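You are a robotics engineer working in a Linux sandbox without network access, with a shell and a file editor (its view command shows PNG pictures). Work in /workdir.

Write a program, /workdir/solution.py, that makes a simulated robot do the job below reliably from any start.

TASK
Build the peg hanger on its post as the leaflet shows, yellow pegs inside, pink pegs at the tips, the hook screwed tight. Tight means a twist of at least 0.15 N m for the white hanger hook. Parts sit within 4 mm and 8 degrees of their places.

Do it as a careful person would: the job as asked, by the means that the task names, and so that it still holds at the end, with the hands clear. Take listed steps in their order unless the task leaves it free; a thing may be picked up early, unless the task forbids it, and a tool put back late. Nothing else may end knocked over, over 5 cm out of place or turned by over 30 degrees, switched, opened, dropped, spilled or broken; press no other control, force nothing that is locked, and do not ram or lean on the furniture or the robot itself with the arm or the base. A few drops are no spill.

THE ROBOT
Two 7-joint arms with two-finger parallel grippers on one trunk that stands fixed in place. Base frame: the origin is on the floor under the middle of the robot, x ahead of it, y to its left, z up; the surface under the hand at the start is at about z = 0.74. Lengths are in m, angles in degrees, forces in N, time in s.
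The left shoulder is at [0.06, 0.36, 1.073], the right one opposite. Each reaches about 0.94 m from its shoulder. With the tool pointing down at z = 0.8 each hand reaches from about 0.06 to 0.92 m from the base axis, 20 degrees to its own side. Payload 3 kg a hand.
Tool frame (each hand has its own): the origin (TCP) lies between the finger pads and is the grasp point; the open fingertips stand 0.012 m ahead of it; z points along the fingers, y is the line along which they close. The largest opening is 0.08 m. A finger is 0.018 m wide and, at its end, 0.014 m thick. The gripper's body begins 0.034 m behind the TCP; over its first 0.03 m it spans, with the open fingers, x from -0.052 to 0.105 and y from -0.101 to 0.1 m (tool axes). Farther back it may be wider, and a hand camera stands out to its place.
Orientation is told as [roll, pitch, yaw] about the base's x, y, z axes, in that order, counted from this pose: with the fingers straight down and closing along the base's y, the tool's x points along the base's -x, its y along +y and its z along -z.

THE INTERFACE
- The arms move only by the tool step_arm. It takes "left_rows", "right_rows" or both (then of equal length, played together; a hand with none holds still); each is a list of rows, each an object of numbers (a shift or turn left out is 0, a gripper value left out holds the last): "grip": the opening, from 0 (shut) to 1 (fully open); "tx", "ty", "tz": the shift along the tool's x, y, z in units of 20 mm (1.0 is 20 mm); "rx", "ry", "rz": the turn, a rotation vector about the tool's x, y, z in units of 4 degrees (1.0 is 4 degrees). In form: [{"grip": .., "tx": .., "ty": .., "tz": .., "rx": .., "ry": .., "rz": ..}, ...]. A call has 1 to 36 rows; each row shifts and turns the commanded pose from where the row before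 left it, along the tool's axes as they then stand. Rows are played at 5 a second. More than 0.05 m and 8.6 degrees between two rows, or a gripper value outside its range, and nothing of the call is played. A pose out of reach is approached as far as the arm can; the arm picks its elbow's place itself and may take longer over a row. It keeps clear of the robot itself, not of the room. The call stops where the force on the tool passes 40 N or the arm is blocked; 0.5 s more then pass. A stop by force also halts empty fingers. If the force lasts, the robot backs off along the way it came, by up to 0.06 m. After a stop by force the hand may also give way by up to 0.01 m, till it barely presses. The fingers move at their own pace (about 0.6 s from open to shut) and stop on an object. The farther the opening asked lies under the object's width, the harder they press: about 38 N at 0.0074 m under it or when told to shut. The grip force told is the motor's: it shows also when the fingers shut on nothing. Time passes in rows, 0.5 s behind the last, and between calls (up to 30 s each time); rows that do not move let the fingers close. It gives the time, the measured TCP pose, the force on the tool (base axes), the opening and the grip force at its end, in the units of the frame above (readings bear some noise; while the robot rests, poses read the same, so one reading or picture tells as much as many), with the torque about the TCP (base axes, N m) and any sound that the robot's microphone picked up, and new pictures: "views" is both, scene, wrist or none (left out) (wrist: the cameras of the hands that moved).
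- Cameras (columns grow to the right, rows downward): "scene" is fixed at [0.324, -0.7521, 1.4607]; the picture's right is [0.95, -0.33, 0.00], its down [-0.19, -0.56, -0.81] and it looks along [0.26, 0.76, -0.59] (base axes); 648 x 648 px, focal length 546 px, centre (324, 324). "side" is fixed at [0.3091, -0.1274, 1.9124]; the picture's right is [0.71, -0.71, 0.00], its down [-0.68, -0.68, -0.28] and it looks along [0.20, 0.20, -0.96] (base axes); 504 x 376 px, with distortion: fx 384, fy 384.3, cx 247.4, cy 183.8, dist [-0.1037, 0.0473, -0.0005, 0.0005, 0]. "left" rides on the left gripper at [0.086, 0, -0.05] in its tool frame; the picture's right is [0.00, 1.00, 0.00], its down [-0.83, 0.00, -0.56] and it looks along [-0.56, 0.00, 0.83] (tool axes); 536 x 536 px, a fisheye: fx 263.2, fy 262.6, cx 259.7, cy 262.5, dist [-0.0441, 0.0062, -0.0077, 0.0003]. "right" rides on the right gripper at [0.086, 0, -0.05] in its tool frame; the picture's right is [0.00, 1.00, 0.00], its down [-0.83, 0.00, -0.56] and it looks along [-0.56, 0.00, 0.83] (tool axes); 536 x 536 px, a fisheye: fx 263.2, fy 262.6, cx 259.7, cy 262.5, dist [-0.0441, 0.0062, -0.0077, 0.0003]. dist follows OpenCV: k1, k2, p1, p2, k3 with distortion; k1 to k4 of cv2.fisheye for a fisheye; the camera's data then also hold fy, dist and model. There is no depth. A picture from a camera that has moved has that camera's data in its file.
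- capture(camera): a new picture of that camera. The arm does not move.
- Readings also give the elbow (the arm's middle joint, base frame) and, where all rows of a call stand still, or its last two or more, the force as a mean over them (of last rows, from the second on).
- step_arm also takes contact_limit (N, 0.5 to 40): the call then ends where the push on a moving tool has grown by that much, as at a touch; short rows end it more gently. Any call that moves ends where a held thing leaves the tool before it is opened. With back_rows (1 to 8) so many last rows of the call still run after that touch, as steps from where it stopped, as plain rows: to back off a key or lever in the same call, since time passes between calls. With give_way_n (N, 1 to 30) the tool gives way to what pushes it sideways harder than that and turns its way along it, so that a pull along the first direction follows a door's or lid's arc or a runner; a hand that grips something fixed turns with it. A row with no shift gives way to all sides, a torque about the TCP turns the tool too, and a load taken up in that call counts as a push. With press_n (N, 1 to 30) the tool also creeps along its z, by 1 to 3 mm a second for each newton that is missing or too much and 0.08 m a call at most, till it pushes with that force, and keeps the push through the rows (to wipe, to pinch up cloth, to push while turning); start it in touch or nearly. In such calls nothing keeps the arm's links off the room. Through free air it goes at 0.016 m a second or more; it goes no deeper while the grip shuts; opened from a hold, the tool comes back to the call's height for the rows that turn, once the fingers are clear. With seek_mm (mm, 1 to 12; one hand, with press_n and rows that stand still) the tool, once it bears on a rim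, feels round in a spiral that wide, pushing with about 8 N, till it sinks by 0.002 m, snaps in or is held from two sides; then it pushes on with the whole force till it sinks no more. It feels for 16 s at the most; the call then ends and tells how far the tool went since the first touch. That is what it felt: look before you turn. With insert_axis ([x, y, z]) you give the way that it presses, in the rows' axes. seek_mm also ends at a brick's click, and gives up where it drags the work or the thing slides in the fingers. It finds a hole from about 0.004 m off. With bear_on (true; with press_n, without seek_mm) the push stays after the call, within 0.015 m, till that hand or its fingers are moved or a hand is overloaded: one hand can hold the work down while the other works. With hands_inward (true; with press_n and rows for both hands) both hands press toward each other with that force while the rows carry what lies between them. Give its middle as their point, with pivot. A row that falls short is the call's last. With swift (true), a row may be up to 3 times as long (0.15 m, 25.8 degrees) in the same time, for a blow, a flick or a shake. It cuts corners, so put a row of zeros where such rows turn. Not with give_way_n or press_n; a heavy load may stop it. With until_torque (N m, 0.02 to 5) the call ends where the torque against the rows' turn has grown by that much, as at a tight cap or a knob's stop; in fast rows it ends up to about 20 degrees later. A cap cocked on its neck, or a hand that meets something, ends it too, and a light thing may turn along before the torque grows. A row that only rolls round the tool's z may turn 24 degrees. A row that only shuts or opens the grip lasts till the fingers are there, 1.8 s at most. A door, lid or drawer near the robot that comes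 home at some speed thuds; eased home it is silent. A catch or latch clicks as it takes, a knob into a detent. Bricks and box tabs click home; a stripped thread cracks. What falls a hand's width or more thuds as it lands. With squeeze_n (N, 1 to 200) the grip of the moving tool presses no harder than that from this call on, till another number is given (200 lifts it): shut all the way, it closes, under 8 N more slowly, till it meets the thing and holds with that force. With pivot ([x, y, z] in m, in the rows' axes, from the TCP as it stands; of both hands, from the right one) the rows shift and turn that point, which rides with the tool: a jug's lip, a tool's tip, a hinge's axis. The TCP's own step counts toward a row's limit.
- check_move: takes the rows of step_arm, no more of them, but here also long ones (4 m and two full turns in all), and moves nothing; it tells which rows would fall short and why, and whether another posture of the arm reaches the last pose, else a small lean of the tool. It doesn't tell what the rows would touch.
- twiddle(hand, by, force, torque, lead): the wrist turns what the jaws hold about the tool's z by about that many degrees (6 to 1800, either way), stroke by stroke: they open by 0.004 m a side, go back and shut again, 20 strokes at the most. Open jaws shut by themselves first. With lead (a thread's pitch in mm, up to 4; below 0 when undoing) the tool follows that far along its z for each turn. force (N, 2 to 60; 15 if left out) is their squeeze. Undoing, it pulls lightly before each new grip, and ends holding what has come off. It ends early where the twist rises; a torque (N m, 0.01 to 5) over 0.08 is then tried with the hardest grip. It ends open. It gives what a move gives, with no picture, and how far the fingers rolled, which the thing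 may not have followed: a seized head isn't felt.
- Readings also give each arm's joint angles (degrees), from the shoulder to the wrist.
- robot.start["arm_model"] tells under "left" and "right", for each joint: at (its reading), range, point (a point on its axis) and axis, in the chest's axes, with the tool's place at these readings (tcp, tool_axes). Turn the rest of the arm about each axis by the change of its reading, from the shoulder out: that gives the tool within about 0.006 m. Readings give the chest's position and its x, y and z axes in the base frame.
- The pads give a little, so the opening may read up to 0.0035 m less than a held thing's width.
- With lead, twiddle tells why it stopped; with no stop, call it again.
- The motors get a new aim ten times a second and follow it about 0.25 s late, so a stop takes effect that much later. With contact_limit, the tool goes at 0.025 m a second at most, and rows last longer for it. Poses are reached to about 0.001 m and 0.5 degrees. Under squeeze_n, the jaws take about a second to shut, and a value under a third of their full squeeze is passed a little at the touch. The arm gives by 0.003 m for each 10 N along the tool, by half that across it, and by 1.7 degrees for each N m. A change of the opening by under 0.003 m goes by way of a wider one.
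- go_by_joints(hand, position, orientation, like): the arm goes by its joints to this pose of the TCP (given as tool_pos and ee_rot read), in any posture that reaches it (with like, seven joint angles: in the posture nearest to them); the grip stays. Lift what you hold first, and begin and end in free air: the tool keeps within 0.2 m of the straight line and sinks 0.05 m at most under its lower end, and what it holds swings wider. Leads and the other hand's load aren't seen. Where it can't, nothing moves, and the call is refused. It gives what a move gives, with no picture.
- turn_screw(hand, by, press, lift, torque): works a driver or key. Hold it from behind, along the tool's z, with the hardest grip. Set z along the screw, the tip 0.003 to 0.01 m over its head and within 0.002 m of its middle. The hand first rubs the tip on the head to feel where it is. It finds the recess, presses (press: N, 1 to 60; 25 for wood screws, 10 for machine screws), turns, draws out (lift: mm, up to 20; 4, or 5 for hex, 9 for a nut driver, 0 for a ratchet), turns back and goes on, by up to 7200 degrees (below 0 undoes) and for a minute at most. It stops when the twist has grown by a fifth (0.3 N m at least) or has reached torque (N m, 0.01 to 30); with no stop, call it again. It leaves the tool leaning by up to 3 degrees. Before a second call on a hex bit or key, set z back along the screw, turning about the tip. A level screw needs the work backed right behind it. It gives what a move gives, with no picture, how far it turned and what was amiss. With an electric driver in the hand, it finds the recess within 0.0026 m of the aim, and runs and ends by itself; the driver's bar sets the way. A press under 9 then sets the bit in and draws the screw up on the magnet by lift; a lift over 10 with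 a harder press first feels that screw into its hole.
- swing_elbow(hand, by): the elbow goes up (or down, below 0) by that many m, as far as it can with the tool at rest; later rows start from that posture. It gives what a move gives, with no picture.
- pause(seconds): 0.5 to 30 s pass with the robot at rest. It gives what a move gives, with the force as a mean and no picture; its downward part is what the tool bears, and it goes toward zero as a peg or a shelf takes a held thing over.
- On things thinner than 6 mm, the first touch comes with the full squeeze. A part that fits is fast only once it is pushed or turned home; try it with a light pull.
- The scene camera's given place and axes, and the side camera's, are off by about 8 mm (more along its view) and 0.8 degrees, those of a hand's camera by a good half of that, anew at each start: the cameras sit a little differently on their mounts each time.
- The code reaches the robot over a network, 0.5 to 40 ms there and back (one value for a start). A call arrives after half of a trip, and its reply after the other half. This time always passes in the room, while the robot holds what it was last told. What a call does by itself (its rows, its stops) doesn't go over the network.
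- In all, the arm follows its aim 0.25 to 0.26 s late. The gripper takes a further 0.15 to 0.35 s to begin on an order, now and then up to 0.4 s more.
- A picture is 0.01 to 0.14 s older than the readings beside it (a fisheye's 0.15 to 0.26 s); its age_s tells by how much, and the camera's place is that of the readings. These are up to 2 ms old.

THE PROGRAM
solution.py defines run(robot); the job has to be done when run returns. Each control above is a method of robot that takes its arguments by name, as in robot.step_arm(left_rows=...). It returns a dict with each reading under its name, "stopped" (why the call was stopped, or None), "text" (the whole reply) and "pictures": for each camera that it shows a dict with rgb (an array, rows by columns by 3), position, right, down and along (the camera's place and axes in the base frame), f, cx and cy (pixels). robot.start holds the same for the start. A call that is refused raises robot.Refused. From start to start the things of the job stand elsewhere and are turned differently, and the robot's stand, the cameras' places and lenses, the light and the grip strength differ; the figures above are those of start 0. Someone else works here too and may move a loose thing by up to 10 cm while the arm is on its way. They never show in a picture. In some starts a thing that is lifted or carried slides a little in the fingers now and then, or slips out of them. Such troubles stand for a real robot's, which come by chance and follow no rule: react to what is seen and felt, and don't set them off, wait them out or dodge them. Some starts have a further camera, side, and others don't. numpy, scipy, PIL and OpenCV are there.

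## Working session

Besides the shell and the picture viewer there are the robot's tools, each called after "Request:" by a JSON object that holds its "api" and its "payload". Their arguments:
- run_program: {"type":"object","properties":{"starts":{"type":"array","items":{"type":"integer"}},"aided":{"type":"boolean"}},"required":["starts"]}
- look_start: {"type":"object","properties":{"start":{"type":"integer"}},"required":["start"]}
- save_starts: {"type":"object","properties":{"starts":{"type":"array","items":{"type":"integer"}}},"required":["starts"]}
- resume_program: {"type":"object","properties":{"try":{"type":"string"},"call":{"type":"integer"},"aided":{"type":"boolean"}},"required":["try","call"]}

Start 0 reads:
time_s: 0.0
left_tool_pos: [0.6346, 0.293, 1.0989]
left_ee_rot: [0.0, 0.0, 0.0]
left_wrist_force: [0.0, -0.3, 0.7]
left_ft_torque: [0.0, 0.02, -0.01]
left_gripper_width: 0.0799
left_finger_force: 0.0
left_joint angles: [3.6, 4.1, 3.2, 109.2, -0.2, 66.7, 6.8]
left_elbow: [0.1638, 0.3478, 1.3803]
right_tool_pos: [0.6393, -0.2606, 1.0709]
right_ee_rot: [0.0, 0.0, 0.0]
right_wrist_force: [-0.1, -0.3, -0.4]
right_ft_torque: [-0.01, -0.05, 0.01]
right_gripper_width: 0.0799
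right_finger_force: 0.1
right_joint angles: [5.2, 6.9, 4.8, 109.8, -0.6, 63.3, 10.2]
right_elbow: [0.1778, -0.3445, 1.3796]
chest position: [-0.0, 0.0001, 1.0731]
chest axes: [[1.0, 0.0, 0.0], [0.0, 1.0, 0.0], [0.0, 0.0, 1.0]]
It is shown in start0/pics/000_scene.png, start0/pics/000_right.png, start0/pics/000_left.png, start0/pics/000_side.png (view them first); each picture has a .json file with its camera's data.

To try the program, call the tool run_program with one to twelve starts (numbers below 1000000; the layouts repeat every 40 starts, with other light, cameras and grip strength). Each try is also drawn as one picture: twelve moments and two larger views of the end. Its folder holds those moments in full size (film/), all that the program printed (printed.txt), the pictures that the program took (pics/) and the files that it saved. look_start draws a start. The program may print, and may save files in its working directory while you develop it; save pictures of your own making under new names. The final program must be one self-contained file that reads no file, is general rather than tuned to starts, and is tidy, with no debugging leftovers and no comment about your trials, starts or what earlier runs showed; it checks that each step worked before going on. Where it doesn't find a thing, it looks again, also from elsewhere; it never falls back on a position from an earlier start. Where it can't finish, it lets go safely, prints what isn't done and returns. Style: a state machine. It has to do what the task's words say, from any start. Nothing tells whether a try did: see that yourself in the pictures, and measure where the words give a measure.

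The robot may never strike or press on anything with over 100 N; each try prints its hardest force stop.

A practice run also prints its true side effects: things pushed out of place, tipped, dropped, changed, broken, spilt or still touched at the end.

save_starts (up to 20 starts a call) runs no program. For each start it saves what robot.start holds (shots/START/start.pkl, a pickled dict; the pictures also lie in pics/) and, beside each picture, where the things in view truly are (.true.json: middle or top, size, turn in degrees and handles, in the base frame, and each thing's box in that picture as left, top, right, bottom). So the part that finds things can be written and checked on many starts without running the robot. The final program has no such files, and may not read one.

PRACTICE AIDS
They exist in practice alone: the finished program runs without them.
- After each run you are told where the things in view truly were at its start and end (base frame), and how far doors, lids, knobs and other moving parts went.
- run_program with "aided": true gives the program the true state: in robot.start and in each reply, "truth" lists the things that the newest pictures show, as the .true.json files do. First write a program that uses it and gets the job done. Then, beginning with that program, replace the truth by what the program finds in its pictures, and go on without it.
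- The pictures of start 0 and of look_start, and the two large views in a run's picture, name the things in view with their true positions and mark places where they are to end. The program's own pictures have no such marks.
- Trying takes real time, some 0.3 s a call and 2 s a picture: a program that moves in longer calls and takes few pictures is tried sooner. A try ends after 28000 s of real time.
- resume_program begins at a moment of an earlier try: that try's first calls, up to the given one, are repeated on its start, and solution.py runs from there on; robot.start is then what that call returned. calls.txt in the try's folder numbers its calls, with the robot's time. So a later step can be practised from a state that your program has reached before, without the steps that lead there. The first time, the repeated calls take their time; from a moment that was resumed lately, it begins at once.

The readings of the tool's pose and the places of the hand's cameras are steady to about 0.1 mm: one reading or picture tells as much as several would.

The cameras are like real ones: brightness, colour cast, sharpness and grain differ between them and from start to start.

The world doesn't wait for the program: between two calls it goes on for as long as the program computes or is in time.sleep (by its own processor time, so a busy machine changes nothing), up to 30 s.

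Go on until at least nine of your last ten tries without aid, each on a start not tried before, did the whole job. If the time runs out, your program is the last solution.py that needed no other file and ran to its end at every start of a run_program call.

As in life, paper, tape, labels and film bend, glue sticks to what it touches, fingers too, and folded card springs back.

```bash
cd /workdir; ls -laR . | head -50; cat start0/pics/*.json; nproc; python3 -c "import cv2, scipy, numpy; print(cv2.__version__, scipy.__version__, numpy.__version__)"
```

```text
.:
total 16
drwxr-xr-x  4 agent agent 4096 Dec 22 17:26 .
drwxr-xr-x 22 root  root  4096 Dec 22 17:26 ..
drwxr-xr-x  2 agent agent 4096 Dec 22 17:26 pics
drwxr-xr-x  3 agent agent 4096 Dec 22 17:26 start0

./pics:
total 8
drwxr-xr-x 2 agent agent 4096 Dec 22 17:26 .
drwxr-xr-x 4 agent agent 4096 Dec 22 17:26 ..

./start0:
total 12
drwxr-xr-x 3 agent agent 4096 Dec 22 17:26 .
drwxr-xr-x 4 agent agent 4096 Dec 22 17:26 ..
drwxr-xr-x 2 agent agent 4096 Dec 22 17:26 pics

./start0/pics:
total 1604
drwxr-xr-x 2 agent agent   4096 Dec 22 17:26 .
drwxr-xr-x 3 agent agent   4096 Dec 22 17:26 ..
-rw-r--r-- 1 agent agent    270 Jan  1  1970 000_left.json
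-rw-r--r-- 1 agent agent 375082 Jan  1  1970 000_left.png
-rw-r--r-- 1 agent agent    270 Jan  1  1970 000_right.json
-rw-r--r-- 1 agent agent 365181 Jan  1  1970 000_right.png
-rw-r--r-- 1 agent agent    198 Jan  1  1970 000_scene.json
-rw-r--r-- 1 agent agent 572039 Jan  1  1970 000_scene.png
-rw-r--r-- 1 agent agent    278 Jan  1  1970 000_side.json
-rw-r--r-- 1 agent agent 295432 Jan  1  1970 000_side.png
{"position": [0.5483, 0.2931, 1.1493], "right": [-0.001, 1.0, 0.0018], "down": [0.8264, -0.0002, 0.563], "along": [0.563, 0.0021, -0.8264], "f": 263.2, "cx": 259.7, "cy": 262.5, "fy": 262.6, "dist": [-0.0441, 0.0062, -0.0077, 0.0003], "model": "fisheye", "age_s": 0.225}{"position": [0.5529, -0.262, 1.1218], "right": [-0.0013, 1.0, 0.0018], "down": [0.8266, -0.0, 0.5627], "along": [0.5627, 0.0022, -0.8266], "f": 263.2, "cx": 259.7, "cy": 262.5, "fy": 262.6, "dist": [-0.0441, 0.0062, -0.0077, 0.0003], "model": "fisheye", "age_s": 0.228}{"position": [0.324, -0.7521, 1.4607], "right": [0.9453, -0.3262, 0.0], "down": [-0.1928, -0.5586, -0.8067], "along": [0.2632, 0.7626, -0.5909], "f": 545.8, "cx": 324.0, "cy": 324.0, "age_s": 0.013}{"position": [0.3091, -0.1274, 1.9124], "right": [0.7059, -0.7083, 0.0], "down": [-0.6795, -0.6773, -0.2821], "along": [0.1998, 0.1992, -0.9594], "f": 384.0, "cx": 247.4, "cy": 183.8, "fy": 384.3, "dist": [-0.1037, 0.0473, -0.0005, 0.0005, 0], "model": "radial", "age_s": 0.016}2
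4.12.0 1.16.1 2.3.5
```

View /workdir/start0/pics/000_scene.png

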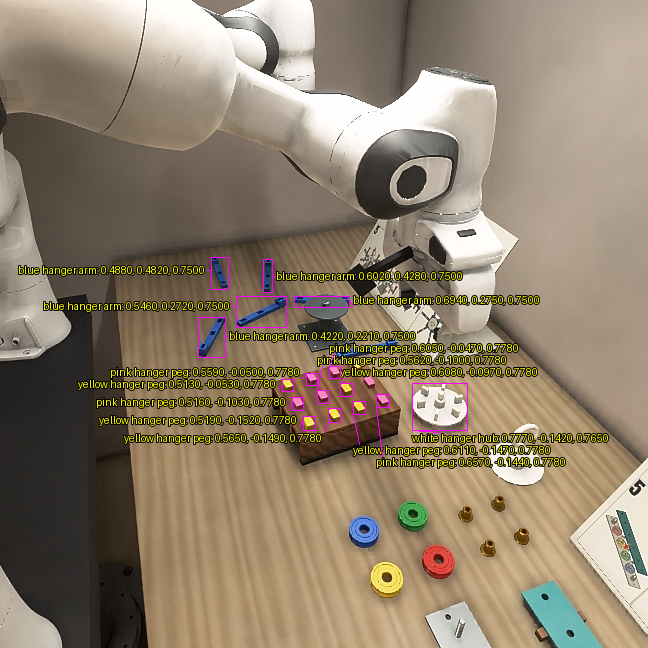

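View /workdir/start0/pics/000_right.png

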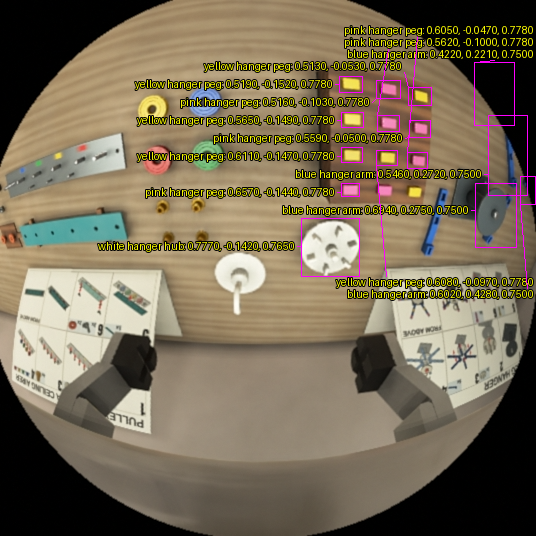

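View /workdir/start0/pics/000_left.png

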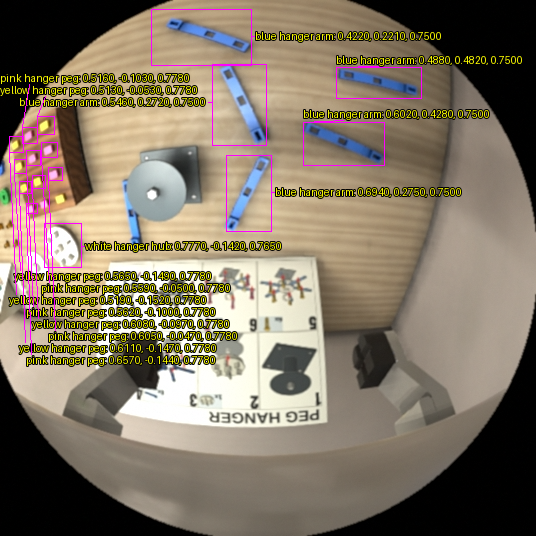

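View /workdir/start0/pics/000_side.png

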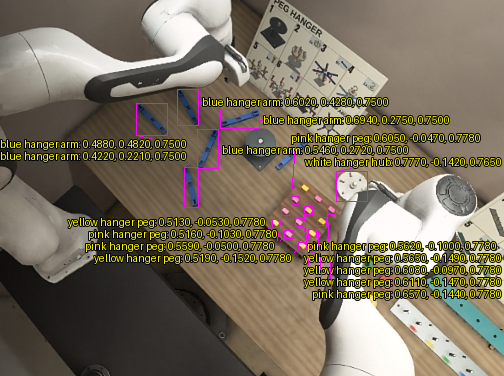

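Request:
{"api": "save_starts", "payload": {"starts": [0,1,2,3,4,5,6,7,8,9,10,11,12,13,14,15,16,17,18,19]}}

```text
shots/0: start.pkl, pics/000_scene.true.json, pics/000_right.true.json, pics/000_left.true.json, pics/000_side.true.json
shots/1: start.pkl, pics/000_scene.true.json, pics/000_right.true.json, pics/000_left.true.json, pics/000_side.true.json
shots/2: start.pkl, pics/000_scene.true.json, pics/000_right.true.json, pics/000_left.true.json, pics/000_side.true.json
shots/3: start.pkl, pics/000_scene.true.json, pics/000_right.true.json, pics/000_left.true.json, pics/000_side.true.json
shots/4: start.pkl, pics/000_scene.true.json, pics/000_right.true.json, pics/000_left.true.json, pics/000_side.true.json
shots/5: start.pkl, pics/000_scene.true.json, pics/000_right.true.json, pics/000_left.true.json, pics/000_side.true.json
shots/6: start.pkl, pics/000_scene.true.json, pics/000_right.true.json, pics/000_left.true.json, pics/000_side.true.json
shots/7: start.pkl, pics/000_scene.true.json, pics/000_right.true.json, pics/000_left.true.json, pics/000_side.true.json
shots/8: start.pkl, pics/000_scene.true.json, pics/000_right.true.json, pics/000_left.true.json, pics/000_side.true.json
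shots/9: start.pkl, pics/000_scene.true.json, pics/000_right.true.json, pics/000_left.true.json, pics/000_side.true.json
shots/10: start.pkl, pics/000_scene.true.json, pics/000_right.true.json, pics/000_left.true.json, pics/000_side.true.json
shots/11: start.pkl, pics/000_scene.true.json, pics/000_right.true.json, pics/000_left.true.json, pics/000_side.true.json
shots/12: start.pkl, pics/000_scene.true.json, pics/000_right.true.json, pics/000_left.true.json, pics/000_side.true.json
shots/13: start.pkl, pics/000_scene.true.json, pics/000_right.true.json, pics/000_left.true.json, pics/000_side.true.json
shots/14: start.pkl, pics/000_scene.true.json, pics/000_right.true.json, pics/000_left.true.json, pics/000_side.true.json
shots/15: start.pkl, pics/000_scene.true.json, pics/000_right.true.json, pics/000_left.true.json, pics/000_side.true.json
shots/16: start.pkl, pics/000_scene.true.json, pics/000_right.true.json, pics/000_left.true.json, pics/000_side.true.json
shots/17: start.pkl, pics/000_scene.true.json, pics/000_right.true.json, pics/000_left.true.json, pics/000_side.true.json
shots/18: start.pkl, pics/000_scene.true.json, pics/000_right.true.json, pics/000_left.true.json, pics/000_side.true.json
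shots/19: start.pkl, pics/000_scene.true.json, pics/000_right.true.json, pics/000_left.true.json, pics/000_side.true.json
```

Request:
{"api": "look_start", "payload": {"start": 1}}

```text
time_s: 0.0
left_tool_pos: [0.5506, 0.4067, 1.0837]
left_ee_rot: [0.0, 0.0, 0.0]
left_wrist_force: [-0.3, 0.0, 0.5]
left_ft_torque: [0.02, -0.02, -0.01]
left_gripper_width: 0.08
left_finger_force: 0.0
left_joint angles: [-3.6, -9.9, -1.7, 127.9, -0.3, 62.0, -5.2]
left_elbow: [0.0859, 0.3644, 1.3985]
right_tool_pos: [0.4813, -0.0625, 1.0281]
right_ee_rot: [0.0, 0.0, 0.0]
right_wrist_force: [-0.3, -0.1, -0.1]
right_ft_torque: [-0.03, -0.01, 0.0]
right_gripper_width: 0.08
right_finger_force: 0.2
right_joint angles: [27.4, -2.7, 7.8, 128.4, 0.4, 54.2, 35.0]
right_elbow: [0.1096, -0.3188, 1.3936]
chest position: [-0.0, -0.0001, 1.073]
chest axes: [[1.0, 0.0, 0.0], [0.0, 1.0, 0.0], [0.0, 0.0, 1.0]]
pictures: runs/002_start1/pics/000_scene.png, runs/002_start1/pics/000_right.png, runs/002_start1/pics/000_left.png, runs/002_start1/pics/000_side.png
```

```bash
cd /workdir; ls shots/0 shots/0/pics; cat shots/0/pics/000_scene.true.json; echo; cat shots/0/pics/000_left.true.json; python3 -c "
import pickle
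d=pickle.load(open('shots/0/start.pkl','rb'))
for k,v in d.items():
    if k=='pictures':
        for c,p in v.items(): print(c,{a:(b if a!='rgb' else b.shape) for a,b in p.items()})
    else: print(k,v)
"
```

```text
shots/0:
pics
start.pkl

shots/0/pics:
000_left.json
000_left.png
000_left.true.json
000_right.json
000_right.png
000_right.true.json
000_scene.json
000_scene.png
000_scene.true.json
000_side.json
000_side.png
000_side.true.json
{"time_s": 0.0, "things": [{"name": "white hanger hub", "centre": [0.777, -0.142, 0.765], "size": [0.1, 0.1, 0.05], "yaw": 111.0, "tilt": 0, "foot_top_z": [0.74, 0.79], "box": [412, 383, 467, 430]}, {"name": "blue hanger arm", "centre": [0.546, 0.272, 0.75], "size": [0.132, 0.016, 0.02], "yaw": -157.0, "tilt": 0, "foot_top_z": [0.74, 0.76], "box": [236, 296, 286, 327]}, {"name": "yellow hanger peg", "centre": [0.513, -0.053, 0.778], "size": [0.021, 0.014, 0.069], "yaw": -86.0, "tilt": 0, "foot_top_z": [0.744, 0.813], "box": [282, 379, 293, 391]}, {"name": "pink hanger peg", "centre": [0.516, -0.103, 0.778], "size": [0.021, 0.014, 0.069], "yaw": -86.0, "tilt": 0, "foot_top_z": [0.744, 0.813], "box": [292, 397, 303, 410]}, {"name": "blue hanger arm", "centre": [0.422, 0.221, 0.75], "size": [0.132, 0.016, 0.02], "yaw": 61.0, "tilt": 0, "foot_top_z": [0.74, 0.76], "box": [198, 317, 225, 357]}, {"name": "yellow hanger peg", "centre": [0.565, -0.149, 0.778], "size": [0.021, 0.014, 0.069], "yaw": -86.0, "tilt": 0, "foot_top_z": [0.744, 0.813], "box": [328, 408, 340, 422]}, {"name": "pink hanger peg", "centre": [0.559, -0.05, 0.778], "size": [0.021, 0.014, 0.069], "yaw": -86.0, "tilt": 0, "foot_top_z": [0.744, 0.813], "box": [306, 373, 317, 385]}, {"name": "blue hanger arm", "centre": [0.488, 0.482, 0.75], "size": [0.132, 0.016, 0.02], "yaw":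 -90.0, "tilt": 0, "foot_top_z": [0.74, 0.76], "box": [211, 257, 228, 289]}, {"name": "yellow hanger peg", "centre": [0.519, -0.152, 0.778], "size": [0.021, 0.014, 0.069], "yaw": -86.0, "tilt": 0, "foot_top_z": [0.744, 0.813], "box": [303, 416, 315, 430]}, {"name": "pink hanger peg", "centre": [0.562, -0.1, 0.778], "size": [0.021, 0.014, 0.069], "yaw": -86.0, "tilt": 0, "foot_top_z": [0.744, 0.813], "box": [317, 390, 328, 403]}, {"name": "blue hanger arm", "centre": [0.694, 0.275, 0.75], "size": [0.132, 0.016, 0.02], "yaw": 154.0, "tilt": 0, "foot_top_z": [0.74, 0.76], "box": [294, 296, 349, 307]}, {"name": "yellow hanger peg", "centre": [0.608, -0.097, 0.778], "size": [0.021, 0.014, 0.069], "yaw": -86.0, "tilt": 0, "foot_top_z": [0.744, 0.813], "box": [340, 383, 352, 396]}, {"name": "pink hanger peg", "centre": [0.605, -0.047, 0.778], "size": [0.021, 0.014, 0.069], "yaw": -86.0, "tilt": 0, "foot_top_z": [0.744, 0.813], "box": [329, 366, 340, 378]}, {"name": "blue hanger arm", "centre": [0.602, 0.428, 0.75], "size": [0.132, 0.016, 0.02], "yaw": -107.0, "tilt": 0, "foot_top_z": [0.74, 0.76], "box": [263, 259, 272, 292]}, {"name": "yellow hanger peg", "centre": [0.611, -0.147, 0.778], "size": [0.021, 0.014, 0.069], "yaw": -86.0, "tilt": 0, "foot_top_z": [0.744, 0.813], "box": [353, 401, 365, 414]}, {"name": "pink hanger peg", "centre": [0.657, -0.144, 0.778], "size": [0.021, 0.014, 0.069], "yaw": -86.0, "tilt": 0, "foot_top_z": [0.744, 0.813], "box": [376, 394, 389, 407]}]}
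{"time_s": 0.0, "things": [{"name": "white hanger hub", "centre": [0.777, -0.142, 0.765], "size": [0.1, 0.1, 0.05], "yaw": 111.0, "tilt": 0, "foot_top_z": [0.74, 0.79], "box": [44, 223, 81, 267]}, {"name": "blue hanger arm", "centre": [0.546, 0.272, 0.75], "size": [0.132, 0.016, 0.02], "yaw": -157.0, "tilt": 0, "foot_top_z": [0.74, 0.76], "box": [212, 64, 266, 145]}, {"name": "yellow hanger peg", "centre": [0.513, -0.053, 0.778], "size": [0.021, 0.014, 0.069], "yaw": -86.0, "tilt": 0, "foot_top_z": [0.744, 0.813], "box": [37, 116, 54, 134]}, {"name": "pink hanger peg", "centre": [0.516, -0.103, 0.778], "size": [0.021, 0.014, 0.069], "yaw": -86.0, "tilt": 0, "foot_top_z": [0.744, 0.813], "box": [22, 127, 37, 143]}, {"name": "blue hanger arm", "centre": [0.422, 0.221, 0.75], "size": [0.132, 0.016, 0.02], "yaw": 61.0, "tilt": 0, "foot_top_z": [0.74, 0.76], "box": [151, 9, 251, 65]}, {"name": "yellow hanger peg", "centre": [0.565, -0.149, 0.778], "size": [0.021, 0.014, 0.069], "yaw": -86.0, "tilt": 0, "foot_top_z": [0.744, 0.813], "box": [14, 159, 26, 173]}, {"name": "pink hanger peg", "centre": [0.559, -0.05, 0.778], "size": [0.021, 0.014, 0.069], "yaw": -86.0, "tilt": 0, "foot_top_z": [0.744, 0.813], "box": [41, 142, 57, 157]}, {"name": "blue hanger arm", "centre": [0.488, 0.482, 0.75], "size": [0.132, 0.016, 0.02], "yaw": -90.0, "tilt": 0, "foot_top_z": [0.74, 0.76], "box": [336, 67, 421, 98]}, {"name": "yellow hanger peg", "centre": [0.519, -0.152, 0.778], "size": [0.021, 0.014, 0.069], "yaw": -86.0, "tilt": 0, "foot_top_z": [0.744, 0.813], "box": [9, 136, 23, 152]}, {"name": "pink hanger peg", "centre": [0.562, -0.1, 0.778], "size": [0.021, 0.014, 0.069], "yaw": -86.0, "tilt": 0, "foot_top_z": [0.744, 0.813], "box": [26, 150, 40, 165]}, {"name": "blue hanger arm", "centre":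 [0.694, 0.275, 0.75], "size": [0.132, 0.016, 0.02], "yaw": 154.0, "tilt": 0, "foot_top_z": [0.74, 0.76], "box": [226, 155, 271, 231]}, {"name": "yellow hanger peg", "centre": [0.608, -0.097, 0.778], "size": [0.021, 0.014, 0.069], "yaw": -86.0, "tilt": 0, "foot_top_z": [0.744, 0.813], "box": [32, 175, 45, 188]}, {"name": "pink hanger peg", "centre": [0.605, -0.047, 0.778], "size": [0.021, 0.014, 0.069], "yaw": -86.0, "tilt": 0, "foot_top_z": [0.744, 0.813], "box": [48, 167, 62, 180]}, {"name": "blue hanger arm", "centre": [0.602, 0.428, 0.75], "size": [0.132, 0.016, 0.02], "yaw": -107.0, "tilt": 0, "foot_top_z": [0.74, 0.76], "box": [303, 122, 384, 165]}, {"name": "yellow hanger peg", "centre": [0.611, -0.147, 0.778], "size": [0.021, 0.014, 0.069], "yaw": -86.0, "tilt": 0, "foot_top_z": [0.744, 0.813], "box": [19, 181, 31, 193]}, {"name": "pink hanger peg", "centre": [0.657, -0.144, 0.778], "size": [0.021, 0.014, 0.069], "yaw": -86.0, "tilt": 0, "foot_top_z": [0.744, 0.813], "box": [26, 203, 37, 213]}]}stopped None
text time_s: 0.0
left_tool_pos: [0.6346, 0.293, 1.0989]
left_ee_rot: [0.0, 0.0, 0.0]
left_wrist_force: [0.0, -0.3, 0.7]
left_ft_torque: [0.0, 0.02, -0.01]
left_gripper_width: 0.0799
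left_finger_force: 0.0
left_joint angles: [3.6, 4.1, 3.2, 109.2, -0.2, 66.7, 6.8]
left_elbow: [0.1638, 0.3478, 1.3803]
right_tool_pos: [0.6393, -0.2606, 1.0709]
right_ee_rot: [0.0, 0.0, 0.0]
right_wrist_force: [-0.1, -0.3, -0.4]
right_ft_torque: [-0.01, -0.05, 0.01]
right_gripper_width: 0.0799
right_finger_force: 0.1
right_joint angles: [5.2, 6.9, 4.8, 109.8, -0.6, 63.3, 10.2]
right_elbow: [0.1778, -0.3445, 1.3796]
chest position: [-0.0, 0.0001, 1.0731]
chest axes: [[1.0, 0.0, 0.0], [0.0, 1.0, 0.0], [0.0, 0.0, 1.0]]
time_s 0.0
left_tool_pos [0.6346, 0.293, 1.0989]
left_ee_rot [0.0, 0.0, 0.0]
left_wrist_force [0.0, -0.3, 0.7]
left_ft_torque [0.0, 0.02, -0.01]
left_gripper_width 0.0799
left_finger_force 0.0
left_joint angles [3.6, 4.1, 3.2, 109.2, -0.2, 66.7, 6.8]
left_elbow [0.1638, 0.3478, 1.3803]
right_tool_pos [0.6393, -0.2606, 1.0709]
right_ee_rot [0.0, 0.0, 0.0]
right_wrist_force [-0.1, -0.3, -0.4]
right_ft_torque [-0.01, -0.05, 0.01]
right_gripper_width 0.0799
right_finger_force 0.1
right_joint angles [5.2, 6.9, 4.8, 109.8, -0.6, 63.3, 10.2]
right_elbow [0.1778, -0.3445, 1.3796]
chest position [-0.0, 0.0001, 1.0731]
chest axes [[1.0, 0.0, 0.0], [0.0, 1.0, 0.0], [0.0, 0.0, 1.0]]
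scene {'position': array([ 0.324 , -0.7521,  1.4607]), 'right': array([ 0.9453, -0.3262,  0.    ]), 'down': array([-0.1928, -0.5586, -0.8067]), 'along': array([ 0.2632,  0.7626, -0.5909]), 'f': 545.8, 'cx': 324.0, 'cy': 324.0, 'age_s': 0.013, 'rgb': (648, 648, 3)}
right {'position': array([ 0.5529, -0.262 ,  1.1218]), 'right': array([-0.0013,  1.    ,  0.0018]), 'down': array([ 0.8266, -0.    ,  0.5627]), 'along': array([ 0.5627,  0.0022, -0.8266]), 'f': 263.2, 'cx': 259.7, 'cy': 262.5, 'fy': 262.6, 'dist': array([-0.0441,  0.0062, -0.0077,  0.0003]), 'model': 'fisheye', 'age_s': 0.228, 'rgb': (536, 536, 3)}
left {'position': array([0.5483, 0.2931, 1.1493]), 'right': array([-0.001 ,  1.    ,  0.0018]), 'down': array([ 8.264e-01, -2.000e-04,  5.630e-01]), 'along': array([ 0.563 ,  0.0021, -0.8264]), 'f': 263.2, 'cx': 259.7, 'cy': 262.5, 'fy': 262.6, 'dist': array([-0.0441,  0.0062, -0.0077,  0.0003]), 'model': 'fisheye', 'age_s': 0.225, 'rgb': (536, 536, 3)}
side {'position': array([ 0.3091, -0.1274,  1.9124]), 'right': array([ 0.7059, -0.7083,  0.    ]), 'down': array([-0.6795, -0.6773, -0.2821]), 'along': array([ 0.1998,  0.1992, -0.9594]), 'f': 384.0, 'cx': 247.4, 'cy': 183.8, 'fy': 384.3, 'dist': array([-0.1037,  0.0473, -0.0005,  0.0005,  0.    ]), 'model': 'radial', 'age_s': 0.016, 'rgb': (376, 504, 3)}
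arm_model {'left': {'at': [3.58, 4.14, 3.17, 109.19, -0.25, 66.68, 6.83], 'range': [[-164.0, 164.0], [-99.0, 99.0], [-164.0, 164.0], [6.0, 174.0], [-164.0, 164.0], [-33.0, 179.0], [-209.0, 119.0]], 'point': [[0.06, 0.36, 0.0], [0.06, 0.36, 0.0], [0.0828, 0.3586, 0.3152], [0.1645, 0.3489, 0.3092], [0.5471, 0.3034, 0.233], [0.5471, 0.3034, 0.233], [0.6344, 0.2929, 0.126]], 'axis': [[0.0, 0.0, -1.0], [0.0624, 0.9981, 0.0], [-0.072, 0.0045, -0.9974], [0.1173, 0.9931, -0.004], [-0.9118, 0.1093, 0.3959], [0.119, 0.9929, 0.0], [0.0, 0.0, 1.0]], 'slides': [False, False, False, False, False, False, False], 'tcp': [0.6344, 0.2929, 0.026], 'tool_axes': [[-1.0, 0.0001, 0.0], [0.0001, 1.0, 0.0], [0.0, 0.0, -1.0]]}, 'right': {'at': [5.15, 6.9, 4.79, 109.84, -0.64, 63.28, 10.19], 'range': [[-164.0, 164.0], [-99.0, 99.0], [-164.0, 164.0], [6.0, 174.0], [-164.0, 164.0], [-33.0, 179.0], [-209.0, 119.0]], 'point': [[0.06, -0.36, 0.0], [0.06, -0.36, 0.0], [0.0978, -0.3566, 0.3137], [0.1785, -0.3424, 0.3038], [0.5527, -0.276, 0.2049], [0.5527, -0.276, 0.2049], [0.6393, -0.2605, 0.0979]], 'axis': [[0.0, 0.0, 1.0], [-0.0898, 0.996, 0.0], [0.1196, 0.0108, 0.9928], [-0.172, 0.985, 0.01], [0.8791, 0.1581, -0.4496], [-0.177, 0.9842, 0.0], [0.0, 0.0, -1.0]], 'slides': [False, False, False, False, False, False, False], 'tcp': [0.6393, -0.2605, -0.0021], 'tool_axes': [[-1.0, -0.0001, 0.0], [-0.0001, 1.0, 0.0], [0.0, 0.0, -1.0]]}}
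```

View /workdir/runs/002_start1/pics/000_scene.png

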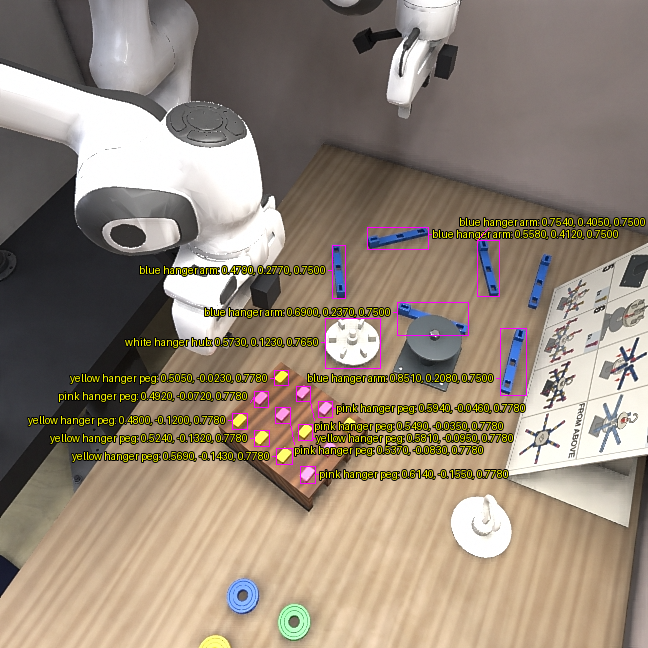

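View /workdir/runs/002_start1/pics/000_side.png

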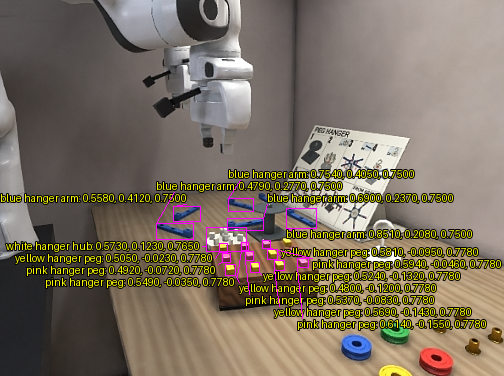

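```bash
cd /workdir; mkdir -p dev; python3 -c "
import pickle, numpy as np, cv2
for cam in ['scene','left','right']:
  for half in (0,1):
    ims=[]
    for s in range(half*10,half*10+9):
        d=pickle.load(open(f'shots/{s}/start.pkl','rb'))
        im=cv2.resize(d['pictures'][cam]['rgb'],(600,600))[:,:,::-1].copy()
        cv2.putText(im,str(s),(5,25),0,1,(0,255,0),2)
        ims.append(im)
    cv2.imwrite(f'dev/m_{cam}{half}.png',np.vstack([np.hstack(ims[i*3:i*3+3]) for i in range(3)]))
import json,glob,collections
for s in range(20):
    d=pickle.load(open(f'shots/{s}/start.pkl','rb'))
    names={}
    for f in glob.glob(f'shots/{s}/pics/*.true.json'):
        for t in json.load(open(f))['things']:
            names[(t['name'],tuple(t['centre']))]=t
    print(s,list(d['pictures']),d['left_tool_pos'],d['right_tool_pos'],dict(collections.Counter(k[0] for k in names)))
"
```

```text
0 ['scene', 'right', 'left', 'side'] [0.6346, 0.293, 1.0989] [0.6393, -0.2606, 1.0709] {'white hanger hub': 1, 'blue hanger arm': 5, 'yellow hanger peg': 5, 'pink hanger peg': 5}
1 ['scene', 'right', 'left', 'side'] [0.5506, 0.4067, 1.0837] [0.4813, -0.0625, 1.0281] {'white hanger hub': 1, 'blue hanger arm': 5, 'yellow hanger peg': 5, 'pink hanger peg': 5}
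2 ['scene', 'right', 'left', 'side'] [0.6151, 0.2048, 1.0847] [0.5426, -0.1793, 1.0479] {'white hanger hub': 1, 'blue hanger arm': 5, 'yellow hanger peg': 5, 'pink hanger peg': 5}
3 ['scene', 'right', 'left', 'side'] [0.5345, 0.1861, 1.052] [0.4851, -0.1908, 1.0783] {'white hanger hub': 1, 'blue hanger arm': 5, 'yellow hanger peg': 5, 'pink hanger peg': 5}
4 ['scene', 'right', 'left', 'side'] [0.5815, 0.1949, 1.0974] [0.5776, -0.2597, 1.0652] {'white hanger hub': 1, 'blue hanger arm': 5, 'yellow hanger peg': 5, 'pink hanger peg': 5}
5 ['scene', 'right', 'left', 'side'] [0.522, 0.2721, 1.0283] [0.4594, -0.2352, 1.0526] {'white hanger hub': 1, 'blue hanger arm': 5, 'yellow hanger peg': 5, 'pink hanger peg': 5}
6 ['scene', 'right', 'left', 'side'] [0.5571, 0.245, 1.1199] [0.6259, -0.1733, 1.1209] {'white hanger hub': 1, 'blue hanger arm': 5, 'yellow hanger peg': 5, 'pink hanger peg': 5}
7 ['scene', 'right', 'left', 'side'] [0.6113, 0.2021, 1.0696] [0.5924, -0.2932, 1.1205] {'white hanger hub': 1, 'blue hanger arm': 5, 'yellow hanger peg': 5, 'pink hanger peg': 5}
8 ['scene', 'right', 'left', 'side'] [0.4932, 0.2744, 1.0287] [0.5111, -0.1508, 1.0766] {'white hanger hub': 1, 'blue hanger arm': 5, 'yellow hanger peg': 5, 'pink hanger peg': 5}
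9 ['scene', 'right', 'left', 'side'] [0.4897, 0.3281, 1.0448] [0.5198, -0.0986, 1.0843] {'white hanger hub': 1, 'blue hanger arm': 5, 'yellow hanger peg': 5, 'pink hanger peg': 5}
10 ['scene', 'right', 'left', 'side'] [0.544, 0.2785, 1.0828] [0.5519, -0.1474, 1.051] {'white hanger hub': 1, 'blue hanger arm': 5, 'yellow hanger peg': 5, 'pink hanger peg': 5}
11 ['scene', 'right', 'left', 'side'] [0.4687, 0.2682, 1.092] [0.6815, -0.147, 1.0227] {'white hanger hub': 1, 'blue hanger arm': 5, 'yellow hanger peg': 5, 'pink hanger peg': 5}
12 ['scene', 'right', 'left', 'side'] [0.6167, 0.2463, 1.0795] [0.5492, -0.2944, 1.0902] {'white hanger hub': 1, 'blue hanger arm': 5, 'yellow hanger peg': 5, 'pink hanger peg': 5}
13 ['scene', 'right', 'left', 'side'] [0.4458, 0.2653, 1.0184] [0.6074, -0.2225, 1.0715] {'white hanger hub': 1, 'blue hanger arm': 5, 'yellow hanger peg': 5, 'pink hanger peg': 5}
14 ['scene', 'right', 'left', 'side'] [0.5291, 0.1462, 1.0226] [0.552, -0.286, 1.1238] {'white hanger hub': 1, 'blue hanger arm': 5, 'yellow hanger peg': 5, 'pink hanger peg': 5}
15 ['scene', 'right', 'left', 'side'] [0.4952, 0.1697, 1.0372] [0.4868, -0.2267, 1.0197] {'white hanger hub': 1, 'blue hanger arm': 5, 'yellow hanger peg': 5, 'pink hanger peg': 5}
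16 ['scene', 'right', 'left', 'side'] [0.5058, 0.3302, 1.0992] [0.6648, -0.1742, 1.1151] {'white hanger hub': 1, 'blue hanger arm': 5, 'yellow hanger peg': 5, 'pink hanger peg': 5}
17 ['scene', 'right', 'left', 'side'] [0.4663, 0.2632, 1.0296] [0.6004, -0.1397, 1.0742] {'white hanger hub': 1, 'blue hanger arm': 5, 'yellow hanger peg': 5, 'pink hanger peg': 5}
18 ['scene', 'right', 'left', 'side'] [0.4748, 0.2021, 1.066] [0.5201, -0.1692, 1.0592] {'white hanger hub': 1, 'blue hanger arm': 5, 'yellow hanger peg': 5, 'pink hanger peg': 5}
19 ['scene', 'right', 'left', 'side'] [0.532, 0.352, 1.0268] [0.5335, -0.1812, 1.0488] {'white hanger hub': 1, 'blue hanger arm': 5, 'yellow hanger peg': 5, 'pink hanger peg': 5}
```

View /workdir/dev/m_scene0.png

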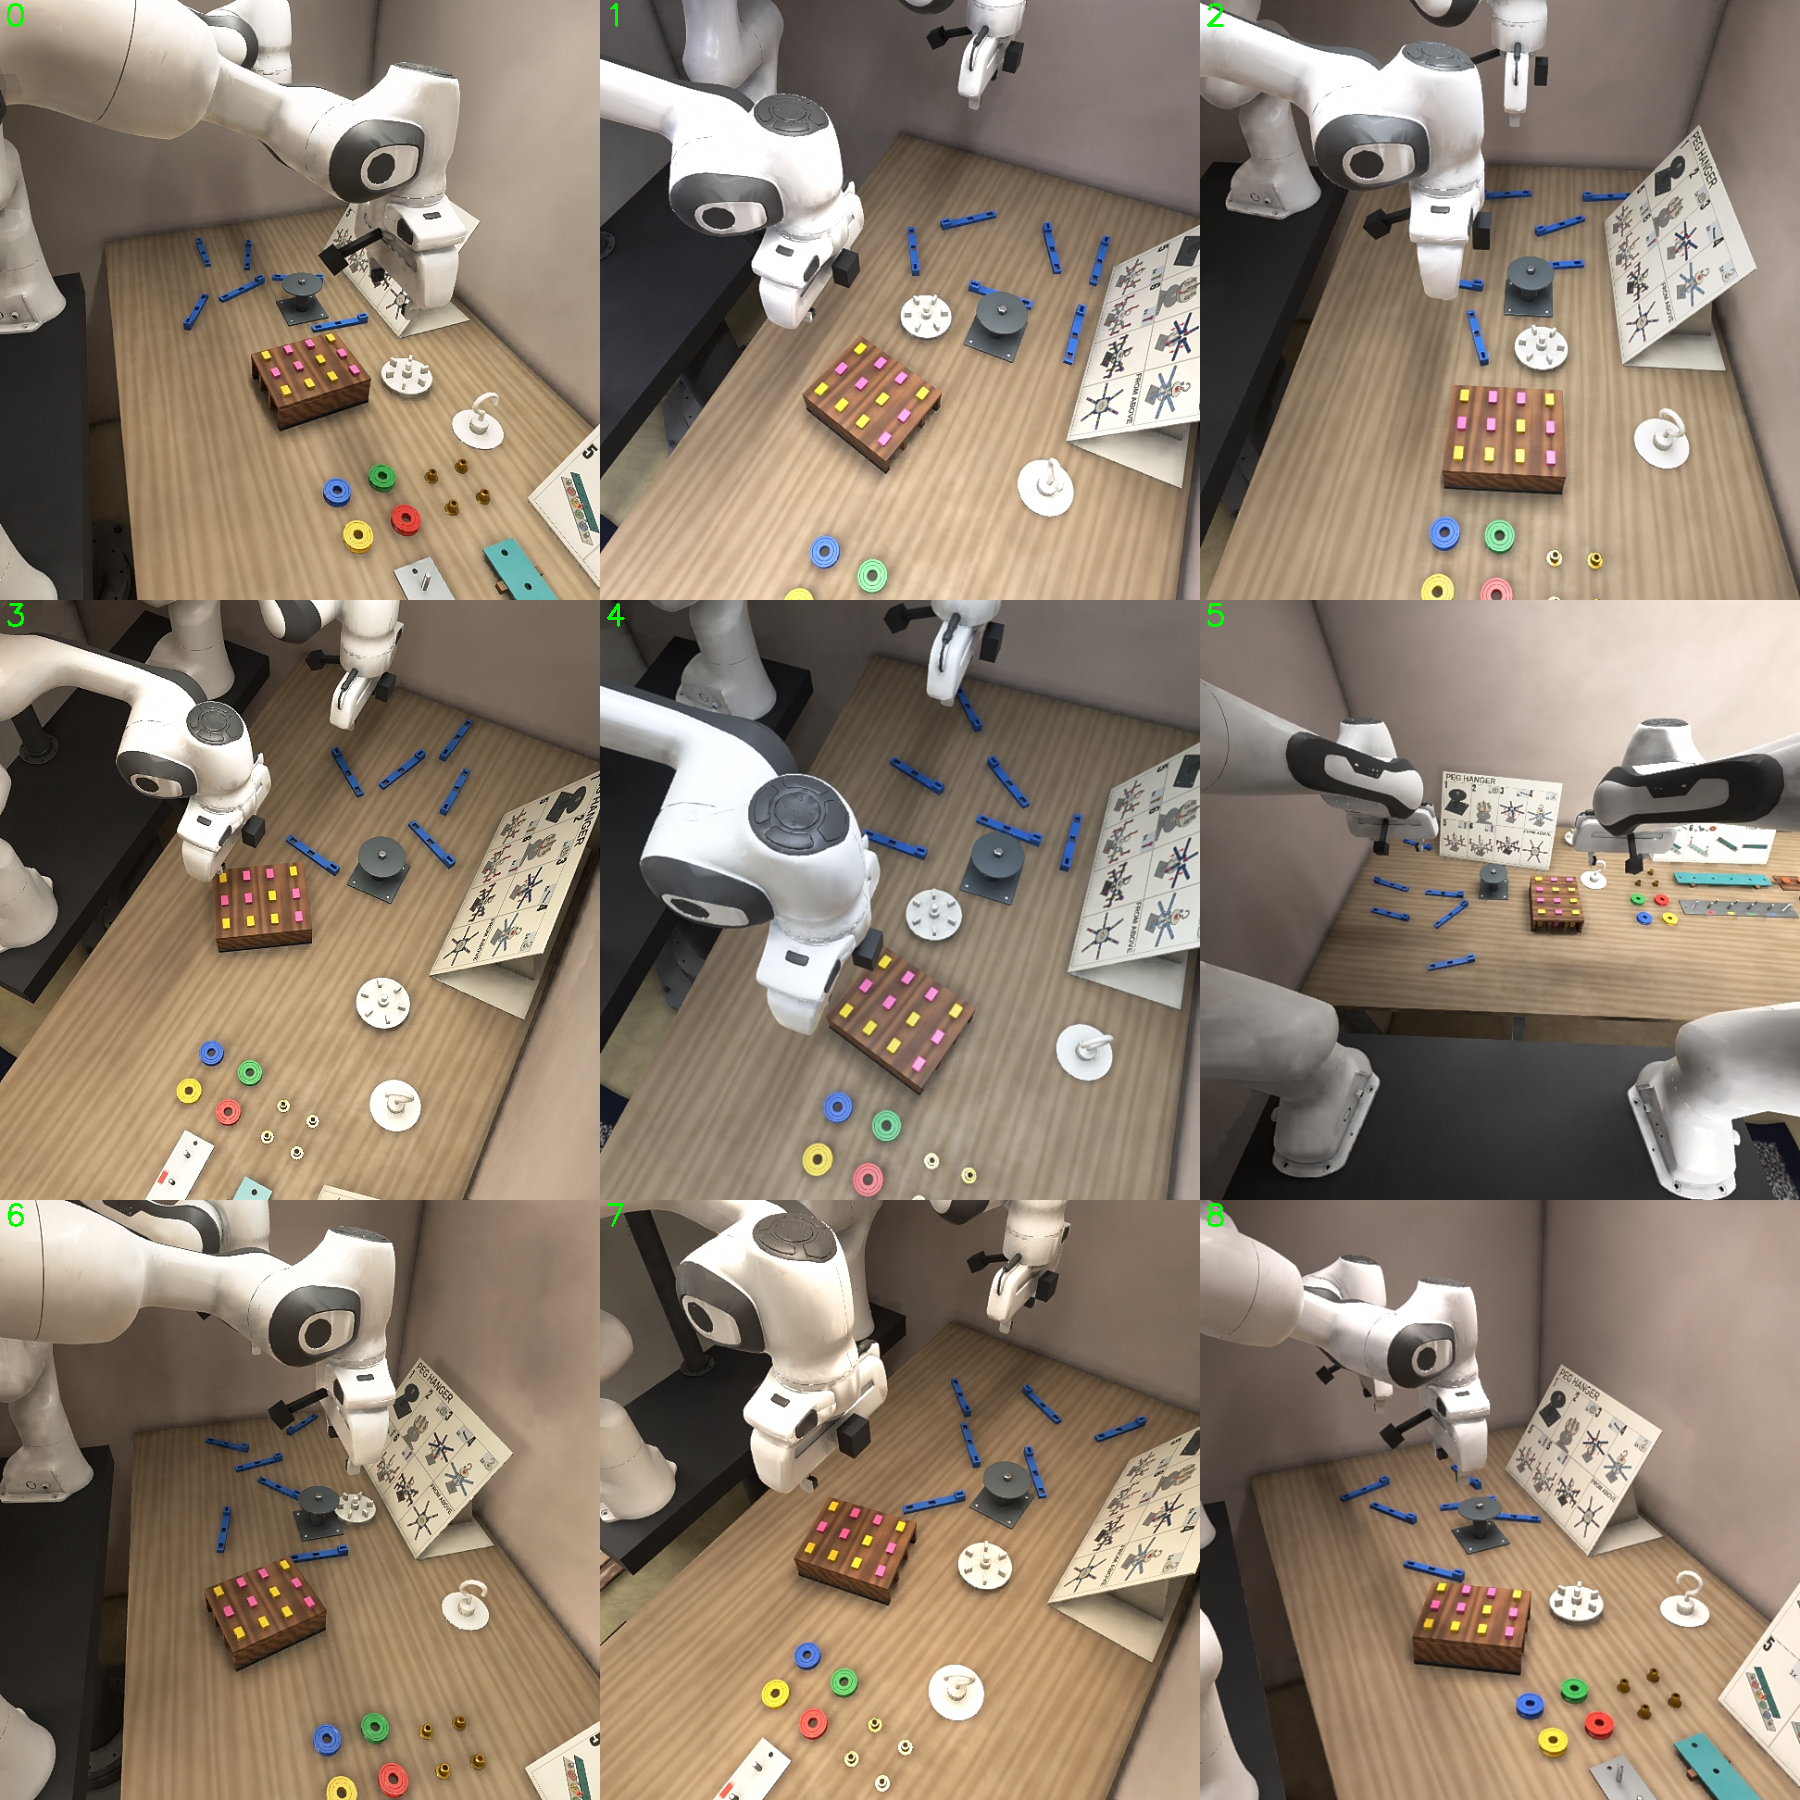

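```bash
cd /workdir; cat > dev/base.py <<'EOF'
import numpy as np, cv2, pickle, time
from scipy.spatial.transform import Rotation as Rot
R0=np.diag([-1.,1,-1])
def rot_of(rpy): return Rot.from_euler('xyz',rpy,degrees=True).as_matrix()@R0
class Bot:
    def __init__(s,robot):
        s.r=robot; s.last=robot.start; s.n=0; s.shots=[]
    def pose(s,h): return np.array(s.last[h+'_tool_pos']),rot_of(s.last[h+'_ee_rot'])
    def rows(s,p,R,p1,R1,step=0.04,turn=7,grip=None):
        rv=Rot.from_matrix(R.T@R1).as_rotvec(degrees=True)
        n=max(1,int(np.ceil(max(np.linalg.norm(p1-p)/step,np.linalg.norm(rv)/turn))))
        out=[];Rc=R.copy();dR=Rot.from_rotvec(rv/n,degrees=True).as_matrix()
        for i in range(n):
            t=Rc.T@(p1-p)/n/0.02
            row=dict(tx=float(t[0]),ty=float(t[1]),tz=float(t[2]),rx=float(rv[0]/n/4),ry=float(rv[1]/n/4),rz=float(rv[2]/n/4))
            if grip is not None: row['grip']=grip
            out.append(row);Rc=Rc@dR
        return out
    def step(s,h,rows,**k):
        for i in range(0,len(rows),36):
            s.last=s.r.step_arm(**{h+'_rows':rows[i:i+36]},**k)
            if s.last['stopped']: print('stopped',s.last['stopped']);break
        return s.last
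    def go(s,h,p1,rpy,step=0.04,turn=7,grip=None,**k):
        p,R=s.pose(h); R1=rot_of(rpy) if np.ndim(rpy)==1 else rpy
        return s.step(h,s.rows(p,R,np.array(p1,float),R1,step,turn,grip),**k)
    def show(s,h,tag=''):
        l=s.last
        print(tag,'t',l['time_s'],h,l[h+'_tool_pos'],l[h+'_ee_rot'],'F',l[h+'_wrist_force'],'T',l[h+'_ft_torque'],'w',l[h+'_gripper_width'],l[h+'_finger_force'],'q',l[h+'_joint angles'])
    def cap(s,h,name=None):
        r=s.r.capture(camera=h); pic=r['pictures'][h]
        d=dict(pic)
        if h in('left','right'): d['tool']=s.pose(h)
        d['name']=name;d['cam']=h
        s.shots.append(d); pickle.dump(d,open(f'shot_{len(s.shots):03d}_{name}.pkl','wb'))
        return d
EOF
cat dev/base.py > solution.py; cat >> solution.py <<'EOF'
def run(robot):
    b=Bot(robot)
    b.go('right',[0.5,-0.4,1.05],[0,0,0]); b.show('right'); print(b.last['text'])
    b.go('left',[0.80,0.2,1.02],[0,-35,0]); b.show('left'); b.cap('left','leaf')
    r=robot.capture(camera='scene'); print(r.keys(), r['text'])
    b.go('left',[0.85,0.25,1.0],[0,-35,0]); b.show('left'); b.cap('left','leaf')
    b.go('left',[0.85,0.12,1.0],[0,-35,0]); b.show('left'); b.cap('left','leaf')
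    b.go('left',[0.84,0.12,0.92],[0,-35,0]); b.show('left'); b.cap('left','leaf')
    b.go('left',[0.84,0.25,0.92],[0,-35,0]); b.show('left'); b.cap('left','leaf')
    b.go('left',[0.7,0.25,0.98],[0,0,0]); b.show('left')
    b.go('left',[0.66,0.13,0.90],[0,0,0]); b.show('left'); b.cap('left','post')
    b.go('left',[0.55,0.272,0.90],[0,0,0]); b.show('left'); b.cap('left','arm')
    b.go('left',[0.55,0.272,0.80],[0,0,0]); b.show('left'); b.cap('left','arm')
    b.go('left',[0.5,0.4,1.0],[0,0,0]); b.show('left')
    b.go('right',[0.777,-0.142,0.9],[0,0,0]); b.show('right'); b.cap('right','hub')
    b.go('right',[0.777,-0.142,0.83],[0,0,0]); b.show('right'); b.cap('right','hub')
    b.go('right',[0.777,-0.142,0.9],[0,0,0]); 
    b.go('right',[0.78,-0.28,0.9],[0,0,0]); b.show('right'); b.cap('right','hook')
    b.go('right',[0.58,-0.1,0.9],[0,0,0]); b.show('right'); b.cap('right','pegs')
    b.go('right',[0.58,-0.1,0.85],[0,0,0]); b.show('right'); b.cap('right','pegs')
    b.go('right',[0.42,-0.1,0.86],[0,0,0]); b.show('right'); b.cap('right','pegs')
    b.go('right',[0.42,-0.1,0.80],[0,0,0]); b.show('right'); b.cap('right','pegs')
EOF
```

```text
(no output)
```

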